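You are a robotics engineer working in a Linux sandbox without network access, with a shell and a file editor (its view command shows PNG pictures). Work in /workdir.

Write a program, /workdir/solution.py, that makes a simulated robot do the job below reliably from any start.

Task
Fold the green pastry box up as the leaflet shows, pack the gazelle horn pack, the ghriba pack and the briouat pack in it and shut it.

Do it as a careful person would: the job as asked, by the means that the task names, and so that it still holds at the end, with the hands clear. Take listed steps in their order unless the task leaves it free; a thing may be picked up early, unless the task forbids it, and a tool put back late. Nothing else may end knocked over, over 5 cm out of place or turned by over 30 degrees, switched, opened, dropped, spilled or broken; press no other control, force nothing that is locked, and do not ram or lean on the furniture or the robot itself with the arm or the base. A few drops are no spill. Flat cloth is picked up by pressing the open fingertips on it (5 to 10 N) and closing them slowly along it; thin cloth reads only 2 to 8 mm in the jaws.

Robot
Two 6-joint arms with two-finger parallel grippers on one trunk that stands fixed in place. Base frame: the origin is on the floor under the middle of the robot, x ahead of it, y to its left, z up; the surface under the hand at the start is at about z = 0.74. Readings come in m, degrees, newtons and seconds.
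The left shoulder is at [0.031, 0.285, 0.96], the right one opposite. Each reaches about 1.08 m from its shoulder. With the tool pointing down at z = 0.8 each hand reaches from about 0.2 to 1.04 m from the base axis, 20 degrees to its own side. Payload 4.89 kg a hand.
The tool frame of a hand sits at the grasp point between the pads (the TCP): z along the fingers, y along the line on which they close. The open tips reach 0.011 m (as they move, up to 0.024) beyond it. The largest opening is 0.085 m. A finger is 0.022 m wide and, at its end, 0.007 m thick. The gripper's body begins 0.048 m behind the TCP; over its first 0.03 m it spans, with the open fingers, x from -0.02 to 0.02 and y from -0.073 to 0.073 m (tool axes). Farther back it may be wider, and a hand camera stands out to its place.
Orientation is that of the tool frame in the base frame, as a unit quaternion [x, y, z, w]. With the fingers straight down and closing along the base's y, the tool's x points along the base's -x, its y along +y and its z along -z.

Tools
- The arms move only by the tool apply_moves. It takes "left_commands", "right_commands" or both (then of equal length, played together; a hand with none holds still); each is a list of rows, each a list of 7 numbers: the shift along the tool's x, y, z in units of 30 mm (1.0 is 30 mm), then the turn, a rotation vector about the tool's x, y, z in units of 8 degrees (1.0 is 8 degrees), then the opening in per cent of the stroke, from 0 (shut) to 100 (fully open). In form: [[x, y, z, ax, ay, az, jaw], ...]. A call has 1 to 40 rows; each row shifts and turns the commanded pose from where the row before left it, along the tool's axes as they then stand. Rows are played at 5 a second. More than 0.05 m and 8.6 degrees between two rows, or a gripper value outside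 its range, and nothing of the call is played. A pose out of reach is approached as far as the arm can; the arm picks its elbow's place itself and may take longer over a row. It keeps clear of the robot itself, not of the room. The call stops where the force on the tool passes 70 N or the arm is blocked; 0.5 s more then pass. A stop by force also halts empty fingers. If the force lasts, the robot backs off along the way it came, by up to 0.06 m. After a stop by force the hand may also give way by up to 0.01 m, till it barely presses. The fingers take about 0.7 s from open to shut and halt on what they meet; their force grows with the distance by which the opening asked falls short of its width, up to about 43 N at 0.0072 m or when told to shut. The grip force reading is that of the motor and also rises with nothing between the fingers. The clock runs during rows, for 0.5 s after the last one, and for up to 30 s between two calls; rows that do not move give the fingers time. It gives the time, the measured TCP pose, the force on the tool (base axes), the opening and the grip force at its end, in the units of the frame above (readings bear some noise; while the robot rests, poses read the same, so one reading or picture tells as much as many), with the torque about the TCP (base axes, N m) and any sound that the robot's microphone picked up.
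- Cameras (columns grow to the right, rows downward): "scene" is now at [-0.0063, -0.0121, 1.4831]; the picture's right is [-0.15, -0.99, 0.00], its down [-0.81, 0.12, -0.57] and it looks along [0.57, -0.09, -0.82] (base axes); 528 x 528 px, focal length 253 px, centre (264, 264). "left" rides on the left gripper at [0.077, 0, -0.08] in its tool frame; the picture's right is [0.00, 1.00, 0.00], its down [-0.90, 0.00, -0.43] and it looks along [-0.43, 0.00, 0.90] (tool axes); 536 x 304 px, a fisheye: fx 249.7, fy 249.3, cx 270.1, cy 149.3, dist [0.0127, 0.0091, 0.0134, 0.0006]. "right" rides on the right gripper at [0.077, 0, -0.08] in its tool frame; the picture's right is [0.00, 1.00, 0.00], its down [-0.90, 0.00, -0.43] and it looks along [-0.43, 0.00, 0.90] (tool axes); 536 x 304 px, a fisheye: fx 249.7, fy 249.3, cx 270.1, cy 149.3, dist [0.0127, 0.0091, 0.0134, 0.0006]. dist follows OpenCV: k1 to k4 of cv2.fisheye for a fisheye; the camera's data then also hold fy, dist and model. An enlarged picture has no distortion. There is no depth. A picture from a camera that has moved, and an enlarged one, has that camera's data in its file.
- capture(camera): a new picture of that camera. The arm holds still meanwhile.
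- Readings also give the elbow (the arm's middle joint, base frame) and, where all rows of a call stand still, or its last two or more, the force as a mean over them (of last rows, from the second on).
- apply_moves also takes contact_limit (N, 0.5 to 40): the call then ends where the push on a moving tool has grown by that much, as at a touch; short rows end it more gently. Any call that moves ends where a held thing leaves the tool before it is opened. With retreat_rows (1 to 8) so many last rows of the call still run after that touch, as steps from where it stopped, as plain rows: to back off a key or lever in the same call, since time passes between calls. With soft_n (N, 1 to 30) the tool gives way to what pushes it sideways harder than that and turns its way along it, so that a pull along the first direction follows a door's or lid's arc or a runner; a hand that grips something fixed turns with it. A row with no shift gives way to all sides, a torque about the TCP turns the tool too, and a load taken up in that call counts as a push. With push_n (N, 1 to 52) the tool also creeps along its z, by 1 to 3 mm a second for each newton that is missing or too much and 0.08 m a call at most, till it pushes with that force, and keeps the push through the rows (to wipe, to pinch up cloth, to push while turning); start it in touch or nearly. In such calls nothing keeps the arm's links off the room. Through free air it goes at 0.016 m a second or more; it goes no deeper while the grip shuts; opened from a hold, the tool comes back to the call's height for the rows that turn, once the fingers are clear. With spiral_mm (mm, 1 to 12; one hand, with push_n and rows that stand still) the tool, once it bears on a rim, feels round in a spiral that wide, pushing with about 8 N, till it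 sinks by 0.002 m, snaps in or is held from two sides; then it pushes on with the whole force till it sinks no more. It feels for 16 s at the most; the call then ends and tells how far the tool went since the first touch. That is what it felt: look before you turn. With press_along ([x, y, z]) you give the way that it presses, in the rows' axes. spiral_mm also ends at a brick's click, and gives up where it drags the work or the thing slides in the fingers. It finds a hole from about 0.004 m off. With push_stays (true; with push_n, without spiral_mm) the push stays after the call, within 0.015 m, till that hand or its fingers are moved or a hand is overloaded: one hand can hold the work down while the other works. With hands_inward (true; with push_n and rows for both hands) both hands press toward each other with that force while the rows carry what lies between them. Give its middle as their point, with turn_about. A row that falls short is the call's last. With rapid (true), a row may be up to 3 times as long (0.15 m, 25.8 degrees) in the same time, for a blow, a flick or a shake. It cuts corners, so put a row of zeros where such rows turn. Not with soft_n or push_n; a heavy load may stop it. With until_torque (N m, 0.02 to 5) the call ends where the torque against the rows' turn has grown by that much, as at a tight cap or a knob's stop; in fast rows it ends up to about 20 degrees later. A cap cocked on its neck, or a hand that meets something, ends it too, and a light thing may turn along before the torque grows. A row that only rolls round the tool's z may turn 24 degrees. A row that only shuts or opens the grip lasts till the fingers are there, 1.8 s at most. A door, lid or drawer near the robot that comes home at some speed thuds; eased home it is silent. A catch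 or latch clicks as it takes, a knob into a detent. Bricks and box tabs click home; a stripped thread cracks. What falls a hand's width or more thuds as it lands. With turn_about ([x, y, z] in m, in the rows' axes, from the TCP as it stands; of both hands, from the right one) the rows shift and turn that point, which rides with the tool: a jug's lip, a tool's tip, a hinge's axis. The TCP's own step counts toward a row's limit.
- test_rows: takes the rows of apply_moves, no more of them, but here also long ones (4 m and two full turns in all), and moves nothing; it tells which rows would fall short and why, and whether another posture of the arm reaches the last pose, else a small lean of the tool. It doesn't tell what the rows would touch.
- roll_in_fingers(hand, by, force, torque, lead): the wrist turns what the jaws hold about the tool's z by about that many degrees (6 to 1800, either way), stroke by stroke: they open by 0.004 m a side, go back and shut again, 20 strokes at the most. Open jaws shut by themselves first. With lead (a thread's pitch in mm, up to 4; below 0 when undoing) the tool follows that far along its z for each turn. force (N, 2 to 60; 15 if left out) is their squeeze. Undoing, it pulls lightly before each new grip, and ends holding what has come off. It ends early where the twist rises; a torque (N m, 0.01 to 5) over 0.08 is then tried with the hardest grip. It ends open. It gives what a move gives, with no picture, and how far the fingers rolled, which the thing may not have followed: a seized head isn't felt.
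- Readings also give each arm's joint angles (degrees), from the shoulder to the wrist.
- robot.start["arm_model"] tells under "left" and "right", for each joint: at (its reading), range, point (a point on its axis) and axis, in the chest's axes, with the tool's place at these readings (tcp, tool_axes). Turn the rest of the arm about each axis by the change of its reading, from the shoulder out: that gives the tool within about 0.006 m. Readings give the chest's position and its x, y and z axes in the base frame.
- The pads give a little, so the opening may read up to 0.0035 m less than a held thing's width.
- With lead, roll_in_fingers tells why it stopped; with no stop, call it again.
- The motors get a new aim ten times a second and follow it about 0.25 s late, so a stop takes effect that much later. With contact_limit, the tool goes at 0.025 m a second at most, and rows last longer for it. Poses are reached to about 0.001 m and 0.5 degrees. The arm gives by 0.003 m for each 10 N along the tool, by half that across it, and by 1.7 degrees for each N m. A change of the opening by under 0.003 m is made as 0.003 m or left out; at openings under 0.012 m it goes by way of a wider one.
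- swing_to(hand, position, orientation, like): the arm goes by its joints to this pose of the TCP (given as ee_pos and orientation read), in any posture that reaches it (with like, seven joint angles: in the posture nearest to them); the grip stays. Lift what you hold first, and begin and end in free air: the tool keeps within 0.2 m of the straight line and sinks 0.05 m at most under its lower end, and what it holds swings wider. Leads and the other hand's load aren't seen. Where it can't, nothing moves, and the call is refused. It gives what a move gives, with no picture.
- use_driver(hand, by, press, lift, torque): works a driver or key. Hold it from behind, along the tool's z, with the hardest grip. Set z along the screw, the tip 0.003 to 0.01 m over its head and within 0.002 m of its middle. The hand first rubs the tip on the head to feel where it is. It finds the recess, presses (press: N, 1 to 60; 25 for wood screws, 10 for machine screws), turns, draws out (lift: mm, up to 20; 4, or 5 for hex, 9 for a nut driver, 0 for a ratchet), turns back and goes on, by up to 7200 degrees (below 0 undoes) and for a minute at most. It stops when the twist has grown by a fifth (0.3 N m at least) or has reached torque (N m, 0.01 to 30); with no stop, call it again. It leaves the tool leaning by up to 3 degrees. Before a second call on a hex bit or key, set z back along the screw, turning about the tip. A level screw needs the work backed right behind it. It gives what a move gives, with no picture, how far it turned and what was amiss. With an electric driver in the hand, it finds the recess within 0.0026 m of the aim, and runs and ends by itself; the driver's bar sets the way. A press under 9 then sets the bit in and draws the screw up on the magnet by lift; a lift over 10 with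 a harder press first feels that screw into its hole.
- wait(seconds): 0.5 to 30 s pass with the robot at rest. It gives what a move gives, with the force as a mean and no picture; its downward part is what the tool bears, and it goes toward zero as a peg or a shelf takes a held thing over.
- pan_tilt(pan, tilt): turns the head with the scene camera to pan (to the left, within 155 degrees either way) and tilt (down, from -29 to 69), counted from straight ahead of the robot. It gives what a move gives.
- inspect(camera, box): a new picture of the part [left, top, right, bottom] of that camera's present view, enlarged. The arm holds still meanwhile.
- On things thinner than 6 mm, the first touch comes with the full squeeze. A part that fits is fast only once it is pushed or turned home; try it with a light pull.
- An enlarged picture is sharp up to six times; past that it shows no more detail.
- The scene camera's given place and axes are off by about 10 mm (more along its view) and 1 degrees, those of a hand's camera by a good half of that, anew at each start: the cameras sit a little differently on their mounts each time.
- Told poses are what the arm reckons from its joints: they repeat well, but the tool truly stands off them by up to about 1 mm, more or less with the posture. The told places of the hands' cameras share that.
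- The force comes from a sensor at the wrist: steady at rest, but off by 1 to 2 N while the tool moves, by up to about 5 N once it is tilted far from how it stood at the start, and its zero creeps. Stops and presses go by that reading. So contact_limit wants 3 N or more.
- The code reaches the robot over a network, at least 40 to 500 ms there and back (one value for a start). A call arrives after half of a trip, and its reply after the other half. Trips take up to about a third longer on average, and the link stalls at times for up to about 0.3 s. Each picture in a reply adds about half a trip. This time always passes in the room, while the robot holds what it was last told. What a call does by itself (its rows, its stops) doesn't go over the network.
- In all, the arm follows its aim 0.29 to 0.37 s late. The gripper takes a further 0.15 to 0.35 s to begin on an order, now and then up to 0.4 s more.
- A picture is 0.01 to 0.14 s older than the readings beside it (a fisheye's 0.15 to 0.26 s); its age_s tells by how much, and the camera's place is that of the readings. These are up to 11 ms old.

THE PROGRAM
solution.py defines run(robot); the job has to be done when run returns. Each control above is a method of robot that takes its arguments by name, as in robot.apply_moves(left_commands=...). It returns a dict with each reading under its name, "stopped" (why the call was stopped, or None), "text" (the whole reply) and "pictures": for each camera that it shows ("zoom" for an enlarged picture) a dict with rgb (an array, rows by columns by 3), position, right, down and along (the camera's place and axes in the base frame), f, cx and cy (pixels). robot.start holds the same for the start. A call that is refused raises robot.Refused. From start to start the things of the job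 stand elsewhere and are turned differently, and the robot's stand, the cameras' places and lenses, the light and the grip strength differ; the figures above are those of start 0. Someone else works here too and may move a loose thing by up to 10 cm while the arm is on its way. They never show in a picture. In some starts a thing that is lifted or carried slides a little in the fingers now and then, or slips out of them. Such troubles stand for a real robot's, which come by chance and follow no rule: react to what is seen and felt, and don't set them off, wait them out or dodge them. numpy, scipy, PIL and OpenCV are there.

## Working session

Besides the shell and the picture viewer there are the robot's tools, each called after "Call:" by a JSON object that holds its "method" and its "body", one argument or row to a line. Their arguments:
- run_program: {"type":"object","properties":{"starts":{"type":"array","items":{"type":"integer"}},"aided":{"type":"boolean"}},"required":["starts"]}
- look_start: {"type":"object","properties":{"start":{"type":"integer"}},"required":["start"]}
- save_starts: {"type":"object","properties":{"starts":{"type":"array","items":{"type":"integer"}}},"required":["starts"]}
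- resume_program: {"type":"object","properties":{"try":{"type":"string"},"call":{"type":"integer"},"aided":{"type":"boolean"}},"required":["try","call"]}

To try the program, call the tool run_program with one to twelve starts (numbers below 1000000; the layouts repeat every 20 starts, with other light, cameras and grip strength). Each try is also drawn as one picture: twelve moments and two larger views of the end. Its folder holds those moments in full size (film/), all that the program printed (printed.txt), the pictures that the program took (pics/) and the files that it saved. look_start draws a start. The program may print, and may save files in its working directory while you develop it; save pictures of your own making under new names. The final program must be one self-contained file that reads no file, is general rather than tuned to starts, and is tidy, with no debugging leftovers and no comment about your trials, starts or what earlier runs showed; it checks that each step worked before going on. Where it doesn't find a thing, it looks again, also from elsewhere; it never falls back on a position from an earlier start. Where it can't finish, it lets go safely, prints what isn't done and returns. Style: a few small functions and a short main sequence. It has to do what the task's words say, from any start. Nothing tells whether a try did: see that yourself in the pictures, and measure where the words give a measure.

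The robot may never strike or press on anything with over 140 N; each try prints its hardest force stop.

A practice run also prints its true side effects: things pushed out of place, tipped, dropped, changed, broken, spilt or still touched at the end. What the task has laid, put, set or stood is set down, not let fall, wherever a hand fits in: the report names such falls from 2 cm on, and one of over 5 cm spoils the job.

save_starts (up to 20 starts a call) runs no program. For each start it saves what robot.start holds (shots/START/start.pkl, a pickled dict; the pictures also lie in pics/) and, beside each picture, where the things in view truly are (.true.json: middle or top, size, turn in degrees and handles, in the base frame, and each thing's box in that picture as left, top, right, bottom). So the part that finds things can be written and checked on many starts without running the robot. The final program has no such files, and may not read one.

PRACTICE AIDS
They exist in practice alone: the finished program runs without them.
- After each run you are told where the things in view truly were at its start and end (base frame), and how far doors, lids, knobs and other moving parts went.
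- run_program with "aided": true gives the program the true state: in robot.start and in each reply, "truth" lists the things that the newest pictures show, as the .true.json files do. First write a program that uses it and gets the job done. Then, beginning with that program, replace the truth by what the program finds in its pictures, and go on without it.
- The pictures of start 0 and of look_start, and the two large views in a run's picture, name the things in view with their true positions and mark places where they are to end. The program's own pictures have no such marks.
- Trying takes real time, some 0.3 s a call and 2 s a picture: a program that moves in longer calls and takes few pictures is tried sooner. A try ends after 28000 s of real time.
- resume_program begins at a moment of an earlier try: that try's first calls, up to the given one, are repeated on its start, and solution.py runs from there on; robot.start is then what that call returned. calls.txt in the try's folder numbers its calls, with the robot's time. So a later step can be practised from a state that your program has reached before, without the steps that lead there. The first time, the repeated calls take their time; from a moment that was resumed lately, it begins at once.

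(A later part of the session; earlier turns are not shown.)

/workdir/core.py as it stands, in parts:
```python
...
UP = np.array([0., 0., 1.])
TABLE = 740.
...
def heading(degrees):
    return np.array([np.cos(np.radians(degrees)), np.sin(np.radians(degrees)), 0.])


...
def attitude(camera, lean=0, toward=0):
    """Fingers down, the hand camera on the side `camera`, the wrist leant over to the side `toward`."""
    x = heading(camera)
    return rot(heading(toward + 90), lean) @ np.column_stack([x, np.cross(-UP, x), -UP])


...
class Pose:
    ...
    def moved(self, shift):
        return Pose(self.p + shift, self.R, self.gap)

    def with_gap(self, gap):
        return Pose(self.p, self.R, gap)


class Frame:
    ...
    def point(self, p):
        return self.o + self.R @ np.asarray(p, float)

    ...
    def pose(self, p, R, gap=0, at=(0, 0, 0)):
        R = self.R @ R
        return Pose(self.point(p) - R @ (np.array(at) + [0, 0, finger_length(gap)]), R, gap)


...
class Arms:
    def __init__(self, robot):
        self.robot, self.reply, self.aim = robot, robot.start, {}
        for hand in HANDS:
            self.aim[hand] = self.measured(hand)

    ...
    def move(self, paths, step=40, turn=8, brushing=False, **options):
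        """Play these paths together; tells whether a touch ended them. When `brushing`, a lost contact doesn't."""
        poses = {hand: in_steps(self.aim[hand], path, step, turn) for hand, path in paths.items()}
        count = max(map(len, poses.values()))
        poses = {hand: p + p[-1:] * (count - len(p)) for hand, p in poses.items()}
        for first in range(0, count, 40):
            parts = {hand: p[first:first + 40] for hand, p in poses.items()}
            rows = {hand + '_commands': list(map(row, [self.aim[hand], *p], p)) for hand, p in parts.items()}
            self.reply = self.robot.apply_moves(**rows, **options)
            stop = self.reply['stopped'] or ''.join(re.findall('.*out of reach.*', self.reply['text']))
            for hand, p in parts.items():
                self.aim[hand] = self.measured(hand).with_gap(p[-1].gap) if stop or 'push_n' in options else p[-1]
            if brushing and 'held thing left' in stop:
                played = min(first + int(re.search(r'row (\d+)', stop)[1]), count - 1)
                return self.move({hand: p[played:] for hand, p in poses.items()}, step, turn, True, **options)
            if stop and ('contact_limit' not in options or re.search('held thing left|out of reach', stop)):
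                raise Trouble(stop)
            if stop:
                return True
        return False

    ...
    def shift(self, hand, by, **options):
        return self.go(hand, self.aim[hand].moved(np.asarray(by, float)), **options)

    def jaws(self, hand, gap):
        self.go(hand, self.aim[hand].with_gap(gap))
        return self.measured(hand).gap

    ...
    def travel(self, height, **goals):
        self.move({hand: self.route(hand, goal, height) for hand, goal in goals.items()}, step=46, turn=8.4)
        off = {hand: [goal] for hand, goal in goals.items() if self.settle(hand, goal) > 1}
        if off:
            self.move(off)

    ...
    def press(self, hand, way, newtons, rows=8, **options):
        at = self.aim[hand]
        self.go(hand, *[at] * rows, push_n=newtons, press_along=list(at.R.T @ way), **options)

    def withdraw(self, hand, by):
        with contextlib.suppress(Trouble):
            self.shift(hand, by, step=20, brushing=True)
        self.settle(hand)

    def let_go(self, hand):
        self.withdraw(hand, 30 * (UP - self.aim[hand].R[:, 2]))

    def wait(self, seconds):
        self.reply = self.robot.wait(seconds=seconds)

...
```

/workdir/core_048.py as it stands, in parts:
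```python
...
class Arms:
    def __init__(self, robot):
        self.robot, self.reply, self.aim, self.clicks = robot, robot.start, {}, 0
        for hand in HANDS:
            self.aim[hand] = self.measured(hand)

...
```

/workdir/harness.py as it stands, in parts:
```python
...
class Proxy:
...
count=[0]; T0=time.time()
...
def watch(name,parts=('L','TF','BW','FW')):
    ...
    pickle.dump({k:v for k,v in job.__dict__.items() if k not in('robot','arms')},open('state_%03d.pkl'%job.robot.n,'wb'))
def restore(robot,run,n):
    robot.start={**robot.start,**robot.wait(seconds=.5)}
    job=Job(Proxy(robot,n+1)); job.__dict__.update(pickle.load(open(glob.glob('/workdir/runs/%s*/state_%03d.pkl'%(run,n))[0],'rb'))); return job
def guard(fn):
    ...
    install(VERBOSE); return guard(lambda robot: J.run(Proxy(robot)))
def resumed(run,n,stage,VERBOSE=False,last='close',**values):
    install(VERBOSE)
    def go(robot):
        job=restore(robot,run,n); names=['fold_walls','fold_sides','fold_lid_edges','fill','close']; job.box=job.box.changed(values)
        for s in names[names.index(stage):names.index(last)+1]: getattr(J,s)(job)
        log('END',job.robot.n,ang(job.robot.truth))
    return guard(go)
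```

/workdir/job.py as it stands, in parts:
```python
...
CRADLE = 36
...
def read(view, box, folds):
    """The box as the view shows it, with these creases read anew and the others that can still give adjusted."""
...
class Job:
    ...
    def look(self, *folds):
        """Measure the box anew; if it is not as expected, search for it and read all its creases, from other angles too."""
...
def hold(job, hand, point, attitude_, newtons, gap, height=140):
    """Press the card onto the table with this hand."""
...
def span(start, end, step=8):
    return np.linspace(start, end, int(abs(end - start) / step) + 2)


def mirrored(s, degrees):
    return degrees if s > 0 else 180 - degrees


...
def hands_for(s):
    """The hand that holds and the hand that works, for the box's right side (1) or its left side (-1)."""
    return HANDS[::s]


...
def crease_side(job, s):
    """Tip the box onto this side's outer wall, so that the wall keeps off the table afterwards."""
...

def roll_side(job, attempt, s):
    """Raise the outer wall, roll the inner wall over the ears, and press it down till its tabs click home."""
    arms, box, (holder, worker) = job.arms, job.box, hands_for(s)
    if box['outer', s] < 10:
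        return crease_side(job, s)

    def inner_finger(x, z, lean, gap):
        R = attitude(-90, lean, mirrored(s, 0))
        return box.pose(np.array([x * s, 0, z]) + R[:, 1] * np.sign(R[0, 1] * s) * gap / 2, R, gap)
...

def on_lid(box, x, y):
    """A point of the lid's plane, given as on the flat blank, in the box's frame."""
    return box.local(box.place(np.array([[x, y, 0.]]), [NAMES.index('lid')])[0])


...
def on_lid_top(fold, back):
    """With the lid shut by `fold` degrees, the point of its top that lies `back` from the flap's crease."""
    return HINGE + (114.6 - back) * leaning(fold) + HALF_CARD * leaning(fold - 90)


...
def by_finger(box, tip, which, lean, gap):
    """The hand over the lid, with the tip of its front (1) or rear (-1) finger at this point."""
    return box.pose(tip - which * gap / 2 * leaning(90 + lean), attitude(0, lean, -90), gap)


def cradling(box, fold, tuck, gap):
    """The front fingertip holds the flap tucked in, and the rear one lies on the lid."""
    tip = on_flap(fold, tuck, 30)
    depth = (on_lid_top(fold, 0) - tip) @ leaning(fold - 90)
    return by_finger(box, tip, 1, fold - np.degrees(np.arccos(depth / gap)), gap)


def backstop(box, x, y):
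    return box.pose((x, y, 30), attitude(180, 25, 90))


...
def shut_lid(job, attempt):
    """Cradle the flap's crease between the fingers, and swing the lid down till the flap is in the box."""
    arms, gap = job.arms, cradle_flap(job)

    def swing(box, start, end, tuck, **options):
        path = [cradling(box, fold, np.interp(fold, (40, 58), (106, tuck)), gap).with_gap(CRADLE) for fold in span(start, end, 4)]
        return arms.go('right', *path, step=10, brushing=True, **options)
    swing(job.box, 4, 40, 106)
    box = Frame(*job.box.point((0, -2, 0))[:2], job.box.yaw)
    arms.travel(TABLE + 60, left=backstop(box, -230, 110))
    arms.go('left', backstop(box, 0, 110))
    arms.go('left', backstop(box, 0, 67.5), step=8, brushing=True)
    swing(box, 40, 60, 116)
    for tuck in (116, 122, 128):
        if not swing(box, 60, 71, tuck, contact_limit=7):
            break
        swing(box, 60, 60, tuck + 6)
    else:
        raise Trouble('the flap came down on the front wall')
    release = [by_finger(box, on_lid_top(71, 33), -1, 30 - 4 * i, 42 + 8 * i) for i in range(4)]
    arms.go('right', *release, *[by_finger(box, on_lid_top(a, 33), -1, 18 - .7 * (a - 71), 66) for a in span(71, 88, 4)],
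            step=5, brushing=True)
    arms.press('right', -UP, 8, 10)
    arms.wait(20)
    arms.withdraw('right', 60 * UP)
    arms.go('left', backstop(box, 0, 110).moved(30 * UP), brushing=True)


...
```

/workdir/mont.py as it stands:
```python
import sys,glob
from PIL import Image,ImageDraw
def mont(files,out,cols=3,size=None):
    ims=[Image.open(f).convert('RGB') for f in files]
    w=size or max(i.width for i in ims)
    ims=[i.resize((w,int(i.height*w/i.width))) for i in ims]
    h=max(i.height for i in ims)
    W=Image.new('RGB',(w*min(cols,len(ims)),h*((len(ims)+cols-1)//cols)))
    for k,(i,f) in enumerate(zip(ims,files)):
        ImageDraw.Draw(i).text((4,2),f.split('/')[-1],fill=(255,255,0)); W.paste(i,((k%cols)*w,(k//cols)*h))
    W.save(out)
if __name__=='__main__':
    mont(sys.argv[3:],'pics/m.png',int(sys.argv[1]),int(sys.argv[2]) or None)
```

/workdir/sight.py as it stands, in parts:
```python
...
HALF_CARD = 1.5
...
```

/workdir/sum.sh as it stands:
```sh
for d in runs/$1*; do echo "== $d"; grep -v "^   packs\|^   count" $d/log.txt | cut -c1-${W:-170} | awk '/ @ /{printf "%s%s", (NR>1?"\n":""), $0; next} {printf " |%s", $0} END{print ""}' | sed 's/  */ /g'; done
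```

Call:
{"method": "run_program", "body": {
  "starts": [18,8,9,13],
  "aided": true
}}

```text
start 18: the program ran to its end; ended at 1110 s after 484 calls; force stops 0; side effects: none; picture: runs/054_start18/film.png
truly, at the start (base frame, m): green pastry box middle [0.596, -0.073, 0.741], turned -87.0 degrees; gazelle horn pack middle [0.672, -0.34, 0.749], turned -107.0 degrees; green pastry box inside top [0.599, -0.073, 0.743], turned -87.0 degrees; ghriba pack middle [0.608, 0.231, 0.749], turned -75.0 degrees; briouat pack middle [0.824, -0.28, 0.749], turned 44.0 degrees; green pastry box left inner wall middle [0.585, 0.111, 0.741], turned to 0.0 degrees (shut 90.0, open 0.0); green pastry box left wall top middle [0.587, 0.081, 0.741], turned to 0.0 degrees (shut 90.0, open 0.0); green pastry box left outer wall middle [0.588, 0.052, 0.741], turned to -0.0 degrees (shut 90.0, open 0.0); green pastry box left front ear middle [0.505, 0.043, 0.741], turned to -0.0 degrees (shut 90.0, open 0.0); green pastry box left back ear middle [0.673, 0.052, 0.741], turned to 0.0 degrees (shut 90.0, open 0.0); green pastry box right inner wall middle [0.606, -0.257, 0.741], turned to 0.0 degrees (shut 90.0, open 0.0); green pastry box right wall top middle [0.604, -0.228, 0.741], turned to 0.0 degrees (shut 90.0, open 0.0); green pastry box right back ear middle [0.686, -0.189, 0.741], turned to 0.0 degrees (shut 90.0, open 0.0); green pastry box right outer wall middle [0.603, -0.198, 0.741], turned to -0.0 degrees (shut 90.0, open 0.0); green pastry box right lid wing middle [0.772, -0.17, 0.741], turned to 0.0 degrees (shut 90.0, open 0.0); green pastry box left lid wing middle [0.76, 0.043, 0.741], turned to 0.0 degrees (shut 90.0, open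 0.0)
truly, at the end (base frame, m): green pastry box middle [0.564, 0.01, 0.741], turned -89.0 degrees; ghriba pack middle [0.565, 0.068, 0.752], turned -89.0 degrees; green pastry box left wall top middle [0.563, 0.106, 0.794], turned to 91.9 degrees (shut 90.0, open 0.0)
truly, parts that move: green pastry box left inner wall turns from 90 (shut) to 0 (open) degrees: 0 at the start, 0 to 109.4 on the way, 87.3 at the end; green pastry box left wall top turns from 90 (shut) to 0 (open) degrees: 0 at the start, -1.1 to 99 on the way, 91.9 at the end; green pastry box left outer wall turns from 90 (shut) to 0 (open) degrees: -0 at the start, -0.1 to 90.4 on the way, 89.5 at the end; green pastry box left front ear turns from 90 (shut) to 0 (open) degrees: -0 at the start, -27.9 to 146.1 on the way, 89.5 at the end; green pastry box left back ear turns from 90 (shut) to 0 (open) degrees: 0 at the start, -26.3 to 147.5 on the way, 89.5 at the end; green pastry box right inner wall turns from 90 (shut) to 0 (open) degrees: 0 at the start, 0 to 110 on the way, 99.4 at the end; green pastry box right wall top turns from 90 (shut) to 0 (open) degrees: 0 at the start, -0.5 to 80.5 on the way, 79.7 at the end; green pastry box right back ear turns from 90 (shut) to 0 (open) degrees: 0 at the start, -26.3 to 148.2 on the way, 89.5 at the end
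moving a pack aside: the pack has moved
moving a pack aside: stopped in row 7 (left hand): the held thing left the tool; the commanded pose 
The box is folded, packed and shut.

start 8: the program ran to its end; ended at 1234 s after 568 calls; force stops 0; side effects: none; picture: runs/054_start8/film.png
truly, at the start (base frame, m): green pastry box middle [0.633, -0.065, 0.741], turned 4.0 degrees; gazelle horn pack middle [0.583, -0.269, 0.749], turned 110.0 degrees; green pastry box inside top [0.633, -0.061, 0.743], turned 4.0 degrees; ghriba pack middle [0.459, 0.311, 0.749], turned 177.0 degrees; briouat pack middle [0.775, -0.252, 0.749], turned -153.0 degrees; green pastry box tuck flap middle [0.617, 0.184, 0.741], turned to -0.0 degrees (shut 90.0, open 0.0); green pastry box lid middle [0.622, 0.104, 0.741], turned to -0.0 degrees (shut 90.0, open 0.0); green pastry box left lid wing middle [0.516, 0.099, 0.741], turned to 0.0 degrees (shut 90.0, open 0.0); green pastry box right lid wing middle [0.728, 0.112, 0.741], turned to 0.0 degrees (shut 90.0, open 0.0); green pastry box left front ear middle [0.518, -0.157, 0.741], turned to -0.0 degrees (shut 90.0, open 0.0); green pastry box back wall middle [0.628, 0.02, 0.741], turned to -0.0 degrees (shut 90.0, open 0.0); green pastry box front wall middle [0.639, -0.15, 0.741], turned to 0.0 degrees (shut 90.0, open 0.0); green pastry box left back ear middle [0.507, 0.011, 0.741], turned to 0.0 degrees (shut 90.0, open 0.0); green pastry box right back ear middle [0.748, 0.026, 0.741], turned to 0.0 degrees (shut 90.0, open 0.0); green pastry box left outer wall middle [0.508, -0.073, 0.741], turned to -0.0 degrees (shut 90.0, open 0.0); green pastry box left wall top middle [0.479, -0.075, 0.741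], turned to 0.0 degrees (shut 90.0, open 0.0)
truly, at the end (base frame, m): green pastry box middle [0.575, -0.001, 0.741], turned -93.0 degrees; gazelle horn pack middle [0.57, -0.057, 0.752], turned 86.0 degrees; ghriba pack middle [0.578, 0.055, 0.752], turned 86.0 degrees; briouat pack middle [0.575, -0.001, 0.752], turned -94.0 degrees
truly, parts that move: green pastry box tuck flap turns from 90 (shut) to 0 (open) degrees: -0 at the start, -0 to 109.8 on the way, 51.5 at the end; green pastry box lid turns from 90 (shut) to 0 (open) degrees: -0 at the start, -0.2 to 86.1 on the way, 53.3 at the end; green pastry box left lid wing turns from 90 (shut) to 0 (open) degrees: 0 at the start, 0 to 153.8 on the way, 91.8 at the end; green pastry box right lid wing turns from 90 (shut) to 0 (open) degrees: 0 at the start, 0 to 149 on the way, 88.9 at the end; green pastry box left front ear turns from 90 (shut) to 0 (open) degrees: -0 at the start, -32 to 144.6 on the way, 89.5 at the end; green pastry box back wall turns from 90 (shut) to 0 (open) degrees: -0 at the start, -0 to 147.3 on the way, 91.3 at the end; green pastry box front wall turns from 90 (shut) to 0 (open) degrees: 0 at the start, 0 to 147.6 on the way, 90.9 at the end; green pastry box left back ear turns from 90 (shut) to 0 (open) degrees: 0 at the start, -27.7 to 151.3 on the way, 89.5 at the end
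moving a pack aside: the fingers missed the pack
Stopped: shutting the lid. Not done: close

start 9: the program ran to its end; ended at 754 s after 325 calls; force stops 0; side effects: none; picture: runs/054_start9/film.png
truly, at the start (base frame, m): green pastry box middle [0.458, 0.016, 0.741], turned -60.0 degrees; gazelle horn pack middle [0.669, -0.186, 0.749], turned -135.0 degrees; green pastry box inside top [0.461, 0.018, 0.743], turned -60.0 degrees; ghriba pack middle [0.635, 0.306, 0.749], turned 140.0 degrees; briouat pack middle [0.678, -0.364, 0.749], turned 3.0 degrees; green pastry box tuck flap middle [0.673, 0.142, 0.741], turned to -0.0 degrees (shut 90.0, open 0.0); green pastry box lid middle [0.604, 0.101, 0.741], turned to -0.0 degrees (shut 90.0, open 0.0); green pastry box left lid wing middle [0.552, 0.194, 0.741], turned to 0.0 degrees (shut 90.0, open 0.0); green pastry box right lid wing middle [0.659, 0.011, 0.741], turned to 0.0 degrees (shut 90.0, open 0.0); green pastry box back wall middle [0.532, 0.059, 0.741], turned to -0.0 degrees (shut 90.0, open 0.0); green pastry box left back ear middle [0.469, 0.163, 0.741], turned to 0.0 degrees (shut 90.0, open 0.0); green pastry box right back ear middle [0.592, -0.046, 0.741], turned to 0.0 degrees (shut 90.0, open 0.0); leaflet middle [0.898, -0.063, 0.873], turned -89.0 degrees; green pastry box left outer wall middle [0.395, 0.124, 0.741], turned to -0.0 degrees (shut 90.0, open 0.0); green pastry box right inner wall middle [0.551, -0.143, 0.741], turned to 0.0 degrees (shut 90.0, open 0.0); green pastry box left wall top middle [0.38, 0.149, 0.741], turned to 0.0 degrees (shut 90.0, open 0.0)
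truly, at the end (base frame, m): green pastry box middle [0.542, 0.0, 0.741], turned -90.0 degrees; gazelle horn pack middle [0.551, -0.353, 0.749], turned -170.0 degrees; green pastry box inside top [0.546, 0.0, 0.743], turned -90.0 degrees; ghriba pack middle [0.646, 0.389, 0.749], turned 140.0 degrees; briouat pack middle [0.678, -0.364, 0.749], turned 3.0 degrees; green pastry box left inner wall middle [0.542, 0.184, 0.742], turned to 0.7 degrees (shut 90.0, open 0.0); green pastry box right inner wall middle [0.542, -0.136, 0.782], turned to 31.8 degrees (shut 90.0, open 0.0); green pastry box right wall top middle [0.542, -0.15, 0.757], turned to 78.3 degrees (shut 90.0, open 0.0); green pastry box left wall top middle [0.542, 0.154, 0.742], turned to -0.6 degrees (shut 90.0, open 0.0); green pastry box right lid wing middle [0.608, -0.107, 0.853], turned to 0.4 degrees (shut 90.0, open 0.0); green pastry box left lid wing middle [0.607, 0.106, 0.853], turned to 0.5 degrees (shut 90.0, open 0.0); green pastry box right outer wall middle [0.542, -0.125, 0.747], turned to 12.6 degrees (shut 90.0, open 0.0)
truly, parts that move: green pastry box tuck flap turns from 90 (shut) to 0 (open) degrees: -0 at the start, -0 to 1.1 on the way, 0.8 at the end; green pastry box lid turns from 90 (shut) to 0 (open) degrees: -0 at the start, -1.4 to 5.7 on the way, -1.4 at the end; green pastry box left lid wing turns from 90 (shut) to 0 (open) degrees: 0 at the start, 0 to 0.7 on the way, 0.5 at the end; green pastry box right lid wing turns from 90 (shut) to 0 (open) degrees: 0 at the start, 0 to 0.6 on the way, 0.4 at the end; green pastry box back wall turns from 90 (shut) to 0 (open) degrees: -0 at the start, -0 to 146.6 on the way, 87.3 at the end; green pastry box left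 back ear turns from 90 (shut) to 0 (open) degrees: 0 at the start, -25.3 to 149.2 on the way, 88.2 at the end; green pastry box right back ear turns from 90 (shut) to 0 (open) degrees: 0 at the start, -25.3 to 146.4 on the way, 81.4 at the end; green pastry box left outer wall turns from 90 (shut) to 0 (open) degrees: -0 at the start, -0.1 to 0.6 on the way, 0.1 at the end
Stopped: rolling the right wall over. Not done: fold sides, fold lid edges, fill, close

start 13: the program ran to its end; ended at 1111 s after 500 calls; force stops 0; side effects: none; picture: runs/054_start13/film.png
truly, at the start (base frame, m): green pastry box middle [0.507, -0.073, 0.741], turned -70.0 degrees; gazelle horn pack middle [0.467, -0.406, 0.749], turned 89.0 degrees; green pastry box inside top [0.511, -0.072, 0.743], turned -70.0 degrees; ghriba pack middle [0.648, 0.233, 0.749], turned -16.0 degrees; briouat pack middle [0.699, -0.434, 0.749], turned -89.0 degrees; green pastry box left lid wing middle [0.631, 0.086, 0.741], turned to 0.0 degrees (shut 90.0, open 0.0); green pastry box lid middle [0.666, -0.015, 0.741], turned to -0.0 degrees (shut 90.0, open 0.0); green pastry box left back ear middle [0.545, 0.069, 0.741], turned to 0.0 degrees (shut 90.0, open 0.0); green pastry box tuck flap middle [0.742, 0.013, 0.741], turned to -0.0 degrees (shut 90.0, open 0.0); green pastry box back wall middle [0.587, -0.044, 0.741], turned to -0.0 degrees (shut 90.0, open 0.0); green pastry box left outer wall middle [0.464, 0.044, 0.741], turned to -0.0 degrees (shut 90.0, open 0.0); green pastry box left wall top middle [0.454, 0.073, 0.741], turned to 0.0 degrees (shut 90.0, open 0.0); green pastry box left inner wall middle [0.444, 0.1, 0.741], turned to 0.0 degrees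 (shut 90.0, open 0.0); green pastry box right lid wing middle [0.704, -0.114, 0.741], turned to 0.0 degrees (shut 90.0, open 0.0); green pastry box right front ear middle [0.469, -0.215, 0.741], turned to -0.0 degrees (shut 90.0, open 0.0); green pastry box right inner wall middle [0.57, -0.246, 0.741], turned to 0.0 degrees (shut 90.0, open 0.0)
truly, at the end (base frame, m): green pastry box middle [0.578, 0.002, 0.741], turned -90.0 degrees; gazelle horn pack middle [0.58, -0.055, 0.752], turned 89.0 degrees; green pastry box inside top [0.582, 0.002, 0.743], turned -90.0 degrees; ghriba pack middle [0.578, 0.057, 0.752], turned 90.0 degrees; briouat pack middle [0.583, 0.001, 0.752], turned -91.0 degrees
truly, parts that move: green pastry box left lid wing turns from 90 (shut) to 0 (open) degrees: 0 at the start, 0 to 150.5 on the way, 89.8 at the end; green pastry box lid turns from 90 (shut) to 0 (open) degrees: -0 at the start, -0.3 to 90.1 on the way, 62.3 at the end; green pastry box left back ear turns from 90 (shut) to 0 (open) degrees: 0 at the start, -26 to 148.1 on the way, 89.5 at the end; green pastry box tuck flap turns from 90 (shut) to 0 (open) degrees: -0 at the start, -0 to 125.9 on the way, 28.3 at the end; green pastry box back wall turns from 90 (shut) to 0 (open) degrees: -0 at the start, -0 to 146.8 on the way, 91.4 at the end; green pastry box left outer wall turns from 90 (shut) to 0 (open) degrees: -0 at the start, -0.1 to 90.4 on the way, 89.5 at the end; green pastry box left wall top turns from 90 (shut) to 0 (open) degrees: 0 at the start, -1.2 to 99 on the way, 92.8 at the end; green pastry box left inner wall turns from 90 (shut) to 0 (open) degrees: 0 at the start, 0 to 109.1 on the way, 86.4 at the end
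Stopped: shutting the lid. Not done: close
```

```bash
cd /workdir; for s in 18 8 13; do echo S$s; sed -n '/^lid @/,$p' runs/054_start$s/log.txt | cut -c1-130 | head -${N:-27}; done; W=110 ./sum.sh 054_start9
```

```text
S18
lid @ 455
   w 460 r [ -0.  38. 154.] [-0.  1.  4.] g36.4  L=4 TF=100 BW=90 FW=90
   w 462 r [ -0. -16. 122.] [-1. -2.  3.] g36.0  L=37 TF=104 BW=91 FW=90
   w 466 l [ -0. 108.  30.] [ 0.  1. -1.] g0.0  L=37 TF=104 BW=91 FW=90
   w 468 l [-1. 67. 30.] [ 0.  1. -0.] g0.0  L=37 TF=104 BW=91 FW=90
   w 470 r [ -0. -31.  92.] [-1. -4.  3.] g37.1  L=57 TF=108 BW=91 FW=90
   w 472 r [ -0. -36.  74.] [ 0. -4.  2.] g37.1  L=68 TF=109 BW=91 FW=90
   w 474 r [  0. -57.  57.] [0. 0. 3.] g66.8  L=84 TF=95 BW=91 FW=89
   w 476 r [  0. -57.  48.] [ 1. -1.  6.] g66.8  L=91 TF=88 BW=91 FW=89
   w 479 r [  0. -57. 105.] [-1. -0. -1.] g66.5  L=91 TF=88 BW=91 FW=89
   w 481 l [ -0. 108.  60.] [ 1.  0. -0.] g0.0  L=91 TF=88 BW=91 FW=89
 484 t1109 r1434 a0.99 (565,12,-89.5) err -1.7 0.6 -0.0 L=91
  > The box is folded, packed and shut.
S8
lid @ 472
   w 477 r [  0.  39. 154.] [-2.  1.  5.] g37.2  L=4 TF=102 BW=90 FW=90
   w 479 r [  0. -14. 122.] [-0. -1.  4.] g37.2  L=39 TF=106 BW=91 FW=90
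   w 483 l [ -0. 108.  31.] [-1.  0. -0.] g0.0  L=40 TF=99 BW=91 FW=90
   w 485 l [-1. 68. 32.] [-1.  7.  2.] g0.0  L=39 TF=102 BW=91 FW=90
   w 487 r [ -0. -29.  90.] [ 1. -3.  4.] g37.2  L=58 TF=109 BW=91 FW=90
   w 489 r [ -1. -34.  72.] [ 1. -4.  2.] g37.2  L=70 TF=110 BW=91 FW=90
   w 491 r [ -1. -58.  64.] [ 3. -7. 12.] g79.6  L=81 TF=27 BW=90 FW=89
   w 493 r [ -1. -58.  67.] [-1. -7. 10.] g78.5  L=78 TF=30 BW=90 FW=89
   w 497 r [ -0. -57. 123.] [-0.  0. -0.] g65.2  L=47 TF=49 BW=91 FW=90
   w 499 l [  0. 108.  61.] [-2.  0. -1.] g0.0  L=47 TF=49 BW=91 FW=90
 502 t1073 r1407 a0.94 (585,-4,-94.0) err 1.5 1.2 -1.0 L=52
   w 507 r [  1.  39. 152.] [-2.  2. -0.] g35.9  L=47 TF=49 BW=91 FW=90
   w 509 r [  0. -14. 121.] [-0.  1.  0.] g35.9  L=56 TF=49 BW=91 FW=90
   w 513 l [ -0. 107.  30.] [-1.  0. -1.] g0.0  L=56 TF=49 BW=91 FW=90
   w 515 l [ 0. 66. 30.] [-1.  0. -0.] g0.0  L=56 TF=49 BW=91 FW=90
   w 517 r [  0. -29.  89.] [0. 1. 2.] g35.9  L=76 TF=49 BW=91 FW=90
   w 519 r [  0. -35.  74.] [ 1. -1.  4.] g36.5  L=86 TF=48 BW=91 FW=90
   w 521 r [  0. -56.  57.] [-0. -0.  4.] g66.9  L=85 TF=59 BW=91 FW=90
   w 523 r [  0. -56.  55.] [0. 0. 8.] g67.6  L=86 TF=51 BW=92 FW=90
   w 526 r [  1. -56. 112.] [-0.  1. -0.] g66.9  L=53 TF=51 BW=91 FW=91
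   w 528 l [  0. 108.  60.] [-1.  0. -0.] g0.0  L=53 TF=51 BW=91 FW=91
   measure 0.78 531 !box(581,-2,741,-93,t0)
   measure 0.75 535 !box(581,-2,741,-93,t0)
 539 t1154 r1535 a0.83 (582,-3,-93.8) err 1.0 1.0 -0.8 L=49
   w 544 r [  1.  39. 152.] [-2.  2.  0.] g36.5  L=53 TF=51 BW=91 FW=91
   w 546 r [  0. -14. 122.] [-0.  1.  1.] g36.5  L=56 TF=51 BW=91 FW=91
S13
lid @ 413
   w 418 r [ -0.  38. 153.] [ 0.  0. -0.] g37.3  L=4 TF=100 BW=90 FW=90
   w 420 r [  0. -15. 121.] [ 2. -1.  2.] g37.3  L=36 TF=105 BW=92 FW=90
   w 424 l [ -0. 108.  30.] [ 0. -1.  1.] g0.0  L=37 TF=105 BW=91 FW=90
   w 426 l [-1. 66. 30.] [-0.  3.  0.] g0.0  L=37 TF=105 BW=91 FW=90
   w 428 r [  0. -30.  90.] [ 1. -5.  6.] g37.3  L=57 TF=111 BW=91 FW=90
   w 431 r [ -1. -32.  71.] [ 2. -4.  4.] g30.0  L=69 TF=115 BW=91 FW=90
   w 433 r [ -0. -62.  58.] [  1. -15.   6.] g71.6  L=88 TF=7 BW=90 FW=90
   w 435 r [ -1. -63.  52.] [  1. -18.   8.] g69.3  L=90 TF=1 BW=89 FW=90
   w 439 r [ -1. -63. 112.] [2. 1. 0.] g66.7  L=56 TF=34 BW=90 FW=90
   w 441 l [ -0. 108.  60.] [ 0. -1.  0.] g0.0  L=56 TF=34 BW=90 FW=90
 444 t982 r1318 a0.85 (580,1,-90.5) err 1.4 0.2 -0.5 L=51
   w 448 r [ -0.  39. 152.] [-0.  1. -4.] g36.3  L=56 TF=34 BW=90 FW=90
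   w 450 r [ -0. -14. 122.] [1. 0. 0.] g36.3  L=57 TF=34 BW=90 FW=90
   w 453 l [  0. 108.  30.] [ 1. -0.  1.] g0.0  L=57 TF=34 BW=90 FW=90
   w 455 l [ 0. 66. 30.] [0. 1. 0.] g0.0  L=57 TF=34 BW=90 FW=90
   w 457 r [  0. -29.  89.] [2. 0. 3.] g36.3  L=76 TF=34 BW=91 FW=90
   w 459 r [  0. -34.  73.] [ 2. -1.  4.] g36.3  L=87 TF=34 BW=91 FW=90
   w 461 r [  0. -57.  56.] [ 2. -1.  1.] g66.3  L=85 TF=34 BW=91 FW=90
   w 463 r [  0. -56.  53.] [2. 0. 8.] g67.7  L=87 TF=26 BW=91 FW=90
   w 466 r [  0. -57. 109.] [ 1.  0. -1.] g66.3  L=62 TF=28 BW=91 FW=90
   w 468 l [ -0. 108.  60.] [ 0. -1.  0.] g0.0  L=62 TF=28 BW=91 FW=90
 471 t1045 r1417 a0.93 (580,2,-90.6) err 0.4 0.7 -0.6 L=58
   w 476 r [  0.  39. 152.] [ 0.  1. -4.] g36.3  L=56 TF=28 BW=91 FW=90
   w 478 r [  0. -14. 121.] [ 2.  0. -0.] g36.3  L=56 TF=28 BW=91 FW=90
   w 482 l [ -1. 107.  31.] [-0. -1.  1.] g0.0  L=56 TF=28 BW=91 FW=90
   w 484 l [-1. 66. 30.] [-0.  0.  1.] g0.0  L=56 TF=28 BW=91 FW=90
== runs/054_start9
front wall @ 78 | 101 t169 r166 a1.00 (459,15,-59.6) err 0.3 1.1 0.0 FW=87
back wall @ 101 | 140 t226 r245 a0.89 (580,-85,-0.1) err 1.3 -1.5 -0.1 F=14 BW=13 | 158 t294 r340 a1.00 (581,-86,-0.3) err 0.6 0.4 -0.3 BW=88
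in right ears @ 158 | 197 t390 r462 a0.99 (540,1,-89.9) err 0.6 0.9 0.1 RFE=87 RBE=88
in left ears @ 197 | 216 t463 r542 a0.99 (540,1,-89.9) err -0.1 1.1 0.1 LFE=86 LBE=89
right wall over @ 216 | 227 t484 r568 a0.99 (539,-1,-90.3) err -0.3 0.3 -0.0 ROW=23/22 | 252 t552 r655 a1.00 (540,-1,-90.2) err 0.5 1.5 0.0 ROW=52/50 RIW=67/62 | 276 t619 r735 a0.86 (541,-1,-90.1) err 0.5 -0.3 -0.1 ROW=34/20 RWT=62/79 RIW=32/28 | 300 t687 r827 a0.85 (541,-1,-90.0) err 0.6 -0.0 0.0 ROW=63/13 RWT=55/79 RIW=8/32 | 325 t754 r941 a0.88 (542,-1,-89.9) err 0.8 0.3 0.1 ROW=66/13 RWT=38/78 | > Stopped: rolling the right wall over. Not done: fold sides, fold lid edges, fill, close
```

```bash
cd /workdir && awk '$1>=427 && $1<=433' runs/054_start13/trace.txt | cut -c1-20,62-230; echo; awk '$1>=232 && $1<=250' runs/054_start9/trace.txt | cut -c1-190;  echo; awk '$1>=232 && $1<=256' runs/053_start4/trace.txt | head -16 | cut -c1-190; python3 mont.py 3 500 runs/054_start9/0[5-7]*.png
```

```text
427 apply t941 l [65 [543.5   1.4 851.7] F[-4.9 -0.9  6.5] g37.3 
429 apply t943 l [65 [543.1   1.1 851.4] F[-1.9 -0.8  2.8] g37.6 stopped in row 1 (right hand): the held thing left the tool; the commanded pose is now the measured one
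430 apply t945 l [65 [537.    2.3 830.9] F[-3.7 -2.2  4.5] g30.0 
432 apply t949 l [66 [518.1   2.2 813.9] F[-15.4  -0.7   6. ] g71.6 

232 apply t495 l [534.6  29.9 768.3] F[-7.2  1.8 25.1] g17.2 
233 apply t497 l [534.5  29.8 768.3] F[-5.   2.7 24.7] g16.8 r [ 537.1 -254.7  767.6] F[-1.   1.1 -0.2] g0.0 
234 apply t498 l [534.5  29.8 768.3] F[-4.5  2.  24.5] g16.8 r [ 538.1 -256.5  766.7] F[-1.1  1.6 -0.1] g0.0 
235 apply t507 l [534.6  29.8 768.3] F[-4.5  1.9 23.9] g16.8 r [539.4 -90.6 800.8] F[-0.8  0.6  2.8] g36.3 
236 wait t520 l [534.7  29.7 768.4] F[-4.4  1.8 24.1] g16.8 r [539.4 -90.7 800.6] F[-0.4  0.8  1.9] g36.3 
237 apply t522 l [534.7  29.7 768.4] F[-4.1  1.9 24.2] g16.5 r [539.  -92.4 772.8] F[-0.1  1.2  1.2] g36.0 
238 apply t524 l [534.7  29.6 768.4] F[-3.5  0.7 24.1] g16.5 r [539.4 -93.5 772.8] F[ 0.9  6.3 -0.1] g19.1 
239 apply t525 l [534.7  29.5 768.4] F[-3.6  0.7 24. ] g16.5 r [539. -96. 773.] F[ 0.5 -1.7  3.8] g9.2 
240 apply t526 l [534.8  29.5 768.4] F[-3.9  0.7 23.8] g16.5 r [539.3 -95.2 772.1] F[-0.8 -0.2 -0.2] g11.9 
241 apply t528 l [534.8  29.5 768.4] F[-4.   1.1 23.8] g16.5 r [539.  -95.2 772.4] F[-0.9 -0.1 -0.1] g20.1 
242 apply t530 l [534.8  29.5 768.4] F[-3.9  0.8 24.1] g16.5 r [539.7 -95.4 848.5] F[-0.2  0.1 -0.8] g20.1 
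243 apply t532 l [534.8  29.5 768.4] F[-3.8  0.9 24. ] g16.5 r [540.3 -95.4 848.8] F[-0.2  0.1 -0.7] g0.0 
244 apply t532 l [534.8  29.5 768.4] F[-3.8  0.8 24. ] g16.5 r [540.3 -95.2 826.9] F[-0.5 -0.2  0.3] g0.0 
245 apply t535 l [534.8  29.5 768.4] F[-3.   1.1 23.3] g16.5 r [539.6 -93.9 820.6] F[-3.5  0.8 17.8] g0.0 
246 wait t544 l [534.9  29.5 768.4] F[-2.8  0.6 23.4] g16.5 r [540.  -94.2 820. ] F[-2.8  0.3 16.2] g0.0 
247 apply t545 l [535.1  29.5 768.3] F[-4.   2.1 26. ] g16.8 r [539.9 -95.3 852.7] F[-0.3 -0.3 -0.7] g0.0 
248 apply t546 l [533.9  41.4 800.6] F[-0.8  0.9 -1.1] g15.8 r [539.8 -95.3 852.8] F[-0.4 -0.2 -0.4] g0.0 stopped in row 3 (left hand): the held thing left the tool; the commanded pose is no
249 apply t547 l [534.5  45.  824.2] F[-1.   1.3 -0.8] g15.8 r [540.  -95.3 852.7] F[ 0.   0.  -0.7] g0.0 
250 apply t551 l [438.5 479.6 999.9] F[-1.5  0.  -0.3] g15.8 r [ 439.6 -480.3  999.6] F[-0.2  0.1 -0.7] g0.0 

232 apply t535 l [573.8  30.9 768.4] F[-5.9  0.1 23.9] g16.8 r [ 579.4 -254.7  766.8] F[-0.4 -1.   2.4] g0.0 
233 apply t536 l [573.8  30.9 768.4] F[-6.   0.6 24.3] g16.8 r [ 580.4 -254.7  766.7] F[-0.6 -0.7  2.1] g0.0 
234 apply t545 l [574.   30.9 768.4] F[-5.4  0.4 24.2] g16.3 r [580.1 -88.7 801.1] F[-1.1  0.5  3.8] g36.4 
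235 wait t558 l [574.2  30.8 768.4] F[-4.6 -0.2 24.1] g16.3 r [580.5 -89.2 800.6] F[0.4 0.  2.4] g36.4 
236 apply t561 l [574.2  30.8 768.4] F[-4.9  0.2 24.3] g16.3 r [580.5 -90.2 772.9] F[-0.1  0.5  1.5] g36.7 
237 apply t562 l [574.3  30.7 768.4] F[-4.3 -0.6 23.9] g16.3 r [580.4 -92.  772.3] F[-1.   5.6  0.1] g18.9 
238 apply t564 l [574.2  30.9 768.4] F[-4.7  0.  24.1] g16.3 r [579.9 -95.3 772.5] F[ 1.1 -4.5  2. ] g9.2 
239 apply t565 l [574.2  30.9 768.4] F[-4.6 -0.2 24.3] g16.3 r [580.3 -93.9 772.2] F[ 0.2 -0.6 -0.1] g12.1 
240 apply t567 l [574.2  30.9 768.4] F[-4.4 -0.2 24. ] g16.3 r [580.  -93.9 772.5] F[0.2 0.  0. ] g20.1 
241 apply t569 l [574.2  30.9 768.4] F[-4.5  0.  24.2] g16.3 r [580.1 -93.9 849.2] F[ 0.2 -0.2 -0.5] g20.1 
242 apply t570 l [574.2  30.9 768.4] F[-4.1 -0.2 24.1] g16.3 r [579.7 -94.  849.6] F[ 0.3 -0.1 -0.5] g0.0 
243 apply t571 l [574.3  30.9 768.4] F[-4.6 -0.2 24.8] g16.3 r [580.2 -93.9 827.4] F[ 0.5 -0.7  0. ] g0.0 
244 apply t574 l [574.2  30.9 768.4] F[-3.3 -0.2 23.4] g16.0 r [580.  -93.1 820. ] F[-2.7  0.1 18.1] g0.0  heard: click, click
245 wait t583 l [574.4  30.9 768.4] F[-3.3 -0.3 23.5] g16.0 r [580.2 -93.1 820. ] F[-1.7  0.2 17.8] g0.0 
246 apply t584 l [574.5  30.9 768.4] F[-3.2 -0.1 23.4] g16.3 r [580.3 -94.1 852.5] F[-0.2 -0.3 -0.9] g0.0 
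247 apply t586 l [573.4  46.  814.1] F[-1.3  0.1 -1.1] g16.0 r [580.7 -93.9 852.4] F[-0.1 -0.4 -0.8] g0.0 
```

View /workdir/pics/m.png

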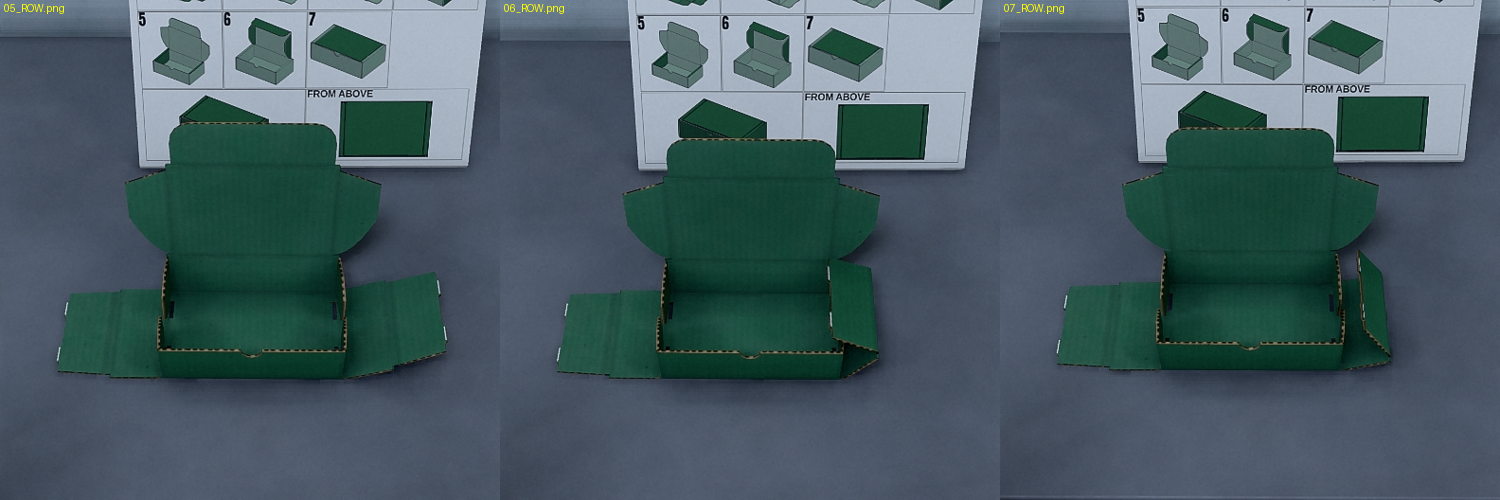

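```bash
cd /workdir
python3 - <<'E'
s=open('core.py').read()
def rep(a,b):
    global s
    assert s.count(a)==1,(a,s.count(a)); s=s.replace(a,b)
rep("self.robot, self.reply, self.aim = robot, robot.start, {}","self.robot, self.reply, self.aim, self.clicks = robot, robot.start, {}, 0")
rep("            stop = self.reply['stopped'] or","            self.clicks += ''.join(re.findall('heard:.*', self.reply['text'])).count('click')\n            stop = self.reply['stopped'] or")
open('core.py','w').write(s)
s=open('job.py').read()
a=s.index("def roll_side("); b=s.index("def on_lid(")
s=s[:a]+'''def across_side(box, s, x, z, lean, gap, finger=1):
    """The hand over a side wall, with the tip of its inner (1) or outer (-1) finger at this point."""
    R = attitude(-90, lean, mirrored(s, 0))
    return box.pose(np.array([x * s, 0, z]) + finger * R[:, 1] * np.sign(R[0, 1] * s) * gap / 2, R, gap)


def roll_side(job, attempt, s):
    """Raise the outer wall and roll the inner wall over the ears."""
    arms, box, (holder, worker) = job.arms, job.box, hands_for(s)
    if box['outer', s] < 10:
        return crease_side(job, s)

    def raising(angle, radius, *hand):
        c, n, _ = heading(angle)
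        return across_side(box, s, 98.3 + radius * c + HALF_CARD * n, HALF_CARD + radius * n - HALF_CARD * c, *hand)

    def rolling(angle):
        (c, n, _), radius = heading(angle), np.interp(angle, (130, 180, 215, 240), (38, 28, 28, 48))
        x, z = 97 + radius * c + 3 * n, 55 + radius * n - 3 * c
        return across_side(box, s, x, z, np.interp(angle, (90, 170), (35, 0)), max(0, 108 - x) if angle > 110 else 0)
    hold(job, holder, (-18 * s, -6), attitude(mirrored(s, 180), 30, mirrored(s, 180)), 25, 16)
    if box['rim', s] + box['inner', s] < 80:
        path = [raising(a, 95, np.interp(a, (40, 90), (45, 35)), 0) for a in span(6, 90, 10)] + [*map(rolling, span(90, 220))]
        arms.travel(TABLE + 110, **{worker: path[0].moved(45 * s * box.R[:, 0])})
    else:
        path = [across_side(box, s, 146, 24, 20, 85, -1), *[raising(a, 42, 20, 85, -1) for a in span(42, 89)],
                *[across_side(box, s, 102, 42, 20, gap, -1) for gap in (75, 65, 55, 45, 36)], *map(rolling, span(196, 220))]
        arms.travel(TABLE + 130, **{worker: path[0].moved(60 * UP)})
    arms.go(worker, *path, step=12, brushing=True)
    arms.wait(12)
    arms.go(worker, *map(rolling, span(220, 240, 6)), across_side(box, s, 73, 9, 0, 36), step=12, brushing=True)
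    lock_side(arms, worker, box, s)
    arms.let_go(holder)


def lock_side(arms, hand, box, s):
    """Pinch the inner wall against the outer one, then press on the rim till both tabs have clicked home."""
    astride, arms.clicks = box.pose((94 * s, 0, 8), attitude(-90), 18), 0
    with contextlib.suppress(Trouble):
        arms.go(hand, astride, step=5, brushing=True)
    for gap in (0, 12, 20):
        with contextlib.suppress(Trouble):
            arms.jaws(hand, gap)
    arms.shift(hand, 77 * UP, step=15, brushing=True)
    arms.jaws(hand, 0)
    arms.go(hand, box.pose((93 * s, 0, 63), attitude(-90)))
    for newtons in (25, 33, 41):
        arms.press(hand, -UP, newtons, 14)
        if arms.clicks >= 2:
            break
    arms.wait(8)
    arms.withdraw(hand, 40 * UP)


'''+s[b:]
a=s.index("    swing(box, 40, 60, 116)"); b=s.index("SIDES = ")
s=s[:a]+'''    path = [cradling(box, fold, np.interp(fold, (40, 58), (106, 116)), gap) for fold in span(40, 71, 4)]
    path += [by_finger(box, on_lid_top(fold, 33), -1, np.interp(fold, (71, 78, 88), (35, 15, -5)), gap) for fold in span(73, 88, 2)]
    arms.go('right', *[pose.with_gap(CRADLE) for pose in path], step=10, brushing=True)
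    arms.press('right', -UP, 8, 10)
    arms.wait(20)
    arms.withdraw('right', 60 * UP)
    arms.go('left', backstop(box, 0, 110).moved(30 * UP), brushing=True)


'''+s[b:]
a=s.index("\n    def swing(box"); b=s.index("    box = Frame(*job.box.point((0, -2, 0))")
s=s[:a]+'''    arms.go('right', *[cradling(job.box, fold, 106, gap).with_gap(CRADLE) for fold in span(4, 40, 4)], step=10, brushing=True)
'''+s[b:]
open('job.py','w').write(s)
s=open('harness.py').read()
rep("def restore(robot,run,n):","def restore(robot,run,n,state=None):")
rep("state_%03d.pkl'%(run,n))","state_%03d.pkl'%(run,state or n))")
rep("last='close',**values):","last='close',state=None,folds=None,**values):")
rep("job=restore(robot,run,n);","job=restore(robot,run,n,state);")
rep("        for s in names[names","        if folds: job.look(*folds)\n        for s in names[names")
open('harness.py','w').write(s)
E
sed -n '/^def shut_lid/,/^SIDES/p' job.py; sed -n '413p;414p' runs/054_start13/calls.txt; sed -n '252p' runs/054_start9/calls.txt;  sed -n '472p' runs/054_start8/calls.txt; sed -n '429,431p' runs/054_start13/calls.txt | cut -c1-400
cat > solution.py <<'E'
import sys; sys.path.insert(0,'/workdir')
import harness
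def run(robot):
    t=robot.start['t']
    if t<600:
        harness.watch('roll_side',('ROW','RWT','RIW','LOW','LWT','LIW')); harness.resumed('054_start9',252,'fold_sides',state=216,folds=[('outer',1)])(robot)
    else:
        harness.watch('shut_lid'); harness.resumed(*(('054_start13',413) if t<950 else ('054_start8',472)),'close')(robot)
E
```

```text
def shut_lid(job, attempt):
    """Cradle the flap's crease between the fingers, and swing the lid down till the flap is in the box."""
    arms, gap = job.arms, cradle_flap(job)
    arms.go('right', *[cradling(job.box, fold, 106, gap).with_gap(CRADLE) for fold in span(4, 40, 4)], step=10, brushing=True)
    box = Frame(*job.box.point((0, -2, 0))[:2], job.box.yaw)
    arms.travel(TABLE + 60, left=backstop(box, -230, 110))
    arms.go('left', backstop(box, 0, 110))
    arms.go('left', backstop(box, 0, 67.5), step=8, brushing=True)
    path = [cradling(box, fold, np.interp(fold, (40, 58), (106, 116)), gap) for fold in span(40, 71, 4)]
    path += [by_finger(box, on_lid_top(fold, 33), -1, np.interp(fold, (71, 78, 88), (35, 15, -5)), gap) for fold in span(73, 88, 2)]
    arms.go('right', *[pose.with_gap(CRADLE) for pose in path], step=10, brushing=True)
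    arms.press('right', -UP, 8, 10)
    arms.wait(20)
    arms.withdraw('right', 60 * UP)
    arms.go('left', backstop(box, 0, 110).moved(30 * UP), brushing=True)


SIDES = {1: 'right', -1: 'left'}
413 916.4 s inspect
414 920.2 s apply_moves
252 552.1 s inspect
472 1006.4 s inspect
429 942.7 s apply_moves
430 945.3 s apply_moves
431 945.4 s inspect
```

Call:
{"method": "resume_program", "body": {
  "try": "054_start9",
  "call": 252,
  "aided": true
}}

```text
start 9: the program ran to its end; ended at 1186 s after 348 calls; force stops 0; side effects: none; picture: runs/055_start9/film.png
truly, at the start (base frame, m): green pastry box middle [0.458, 0.016, 0.741], turned -60.0 degrees; gazelle horn pack middle [0.669, -0.186, 0.749], turned -135.0 degrees; green pastry box inside top [0.461, 0.018, 0.743], turned -60.0 degrees; ghriba pack middle [0.635, 0.306, 0.749], turned 140.0 degrees; briouat pack middle [0.678, -0.364, 0.749], turned 3.0 degrees; green pastry box tuck flap middle [0.673, 0.142, 0.741], turned to -0.0 degrees (shut 90.0, open 0.0); green pastry box lid middle [0.604, 0.101, 0.741], turned to -0.0 degrees (shut 90.0, open 0.0); green pastry box left lid wing middle [0.552, 0.194, 0.741], turned to 0.0 degrees (shut 90.0, open 0.0); green pastry box right lid wing middle [0.659, 0.011, 0.741], turned to 0.0 degrees (shut 90.0, open 0.0); green pastry box back wall middle [0.532, 0.059, 0.741], turned to -0.0 degrees (shut 90.0, open 0.0); green pastry box left back ear middle [0.469, 0.163, 0.741], turned to 0.0 degrees (shut 90.0, open 0.0); green pastry box right back ear middle [0.592, -0.046, 0.741], turned to 0.0 degrees (shut 90.0, open 0.0); leaflet middle [0.898, -0.063, 0.873], turned -89.0 degrees; green pastry box left outer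 wall middle [0.395, 0.124, 0.741], turned to -0.0 degrees (shut 90.0, open 0.0); green pastry box right inner wall middle [0.551, -0.143, 0.741], turned to 0.0 degrees (shut 90.0, open 0.0); green pastry box left wall top middle [0.38, 0.149, 0.741], turned to 0.0 degrees (shut 90.0, open 0.0)
truly, at the end (base frame, m): green pastry box middle [0.546, 0.0, 0.741], turned -89.0 degrees; ghriba pack middle [0.548, 0.055, 0.752], turned 92.0 degrees; green pastry box right wall top middle [0.548, -0.096, 0.794], turned to 92.0 degrees (shut 90.0, open 0.0); green pastry box left wall top middle [0.545, 0.095, 0.794], turned to 93.0 degrees (shut 90.0, open 0.0)
truly, parts that move: green pastry box tuck flap turns from 90 (shut) to 0 (open) degrees: -0 at the start, -0 to 107.8 on the way, 88.4 at the end; green pastry box lid turns from 90 (shut) to 0 (open) degrees: -0 at the start, -0.4 to 91.1 on the way, 91.1 at the end; green pastry box left lid wing turns from 90 (shut) to 0 (open) degrees: 0 at the start, 0 to 152.6 on the way, 91.2 at the end; green pastry box right lid wing turns from 90 (shut) to 0 (open) degrees: 0 at the start, 0 to 150.8 on the way, 90.1 at the end; green pastry box back wall turns from 90 (shut) to 0 (open) degrees: -0 at the start, -0 to 146.6 on the way, 91.2 at the end; green pastry box left back ear turns from 90 (shut) to 0 (open) degrees: 0 at the start, -25.3 to 149.2 on the way, 89.5 at the end; green pastry box right back ear turns from 90 (shut) to 0 (open) degrees: 0 at the start, -25.3 to 146.4 on the way, 89.5 at the end; green pastry box left outer wall turns from 90 (shut) to 0 (open) degrees: -0 at the start, -0.1 to 90.4 on the way, 89.5 at the end
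```

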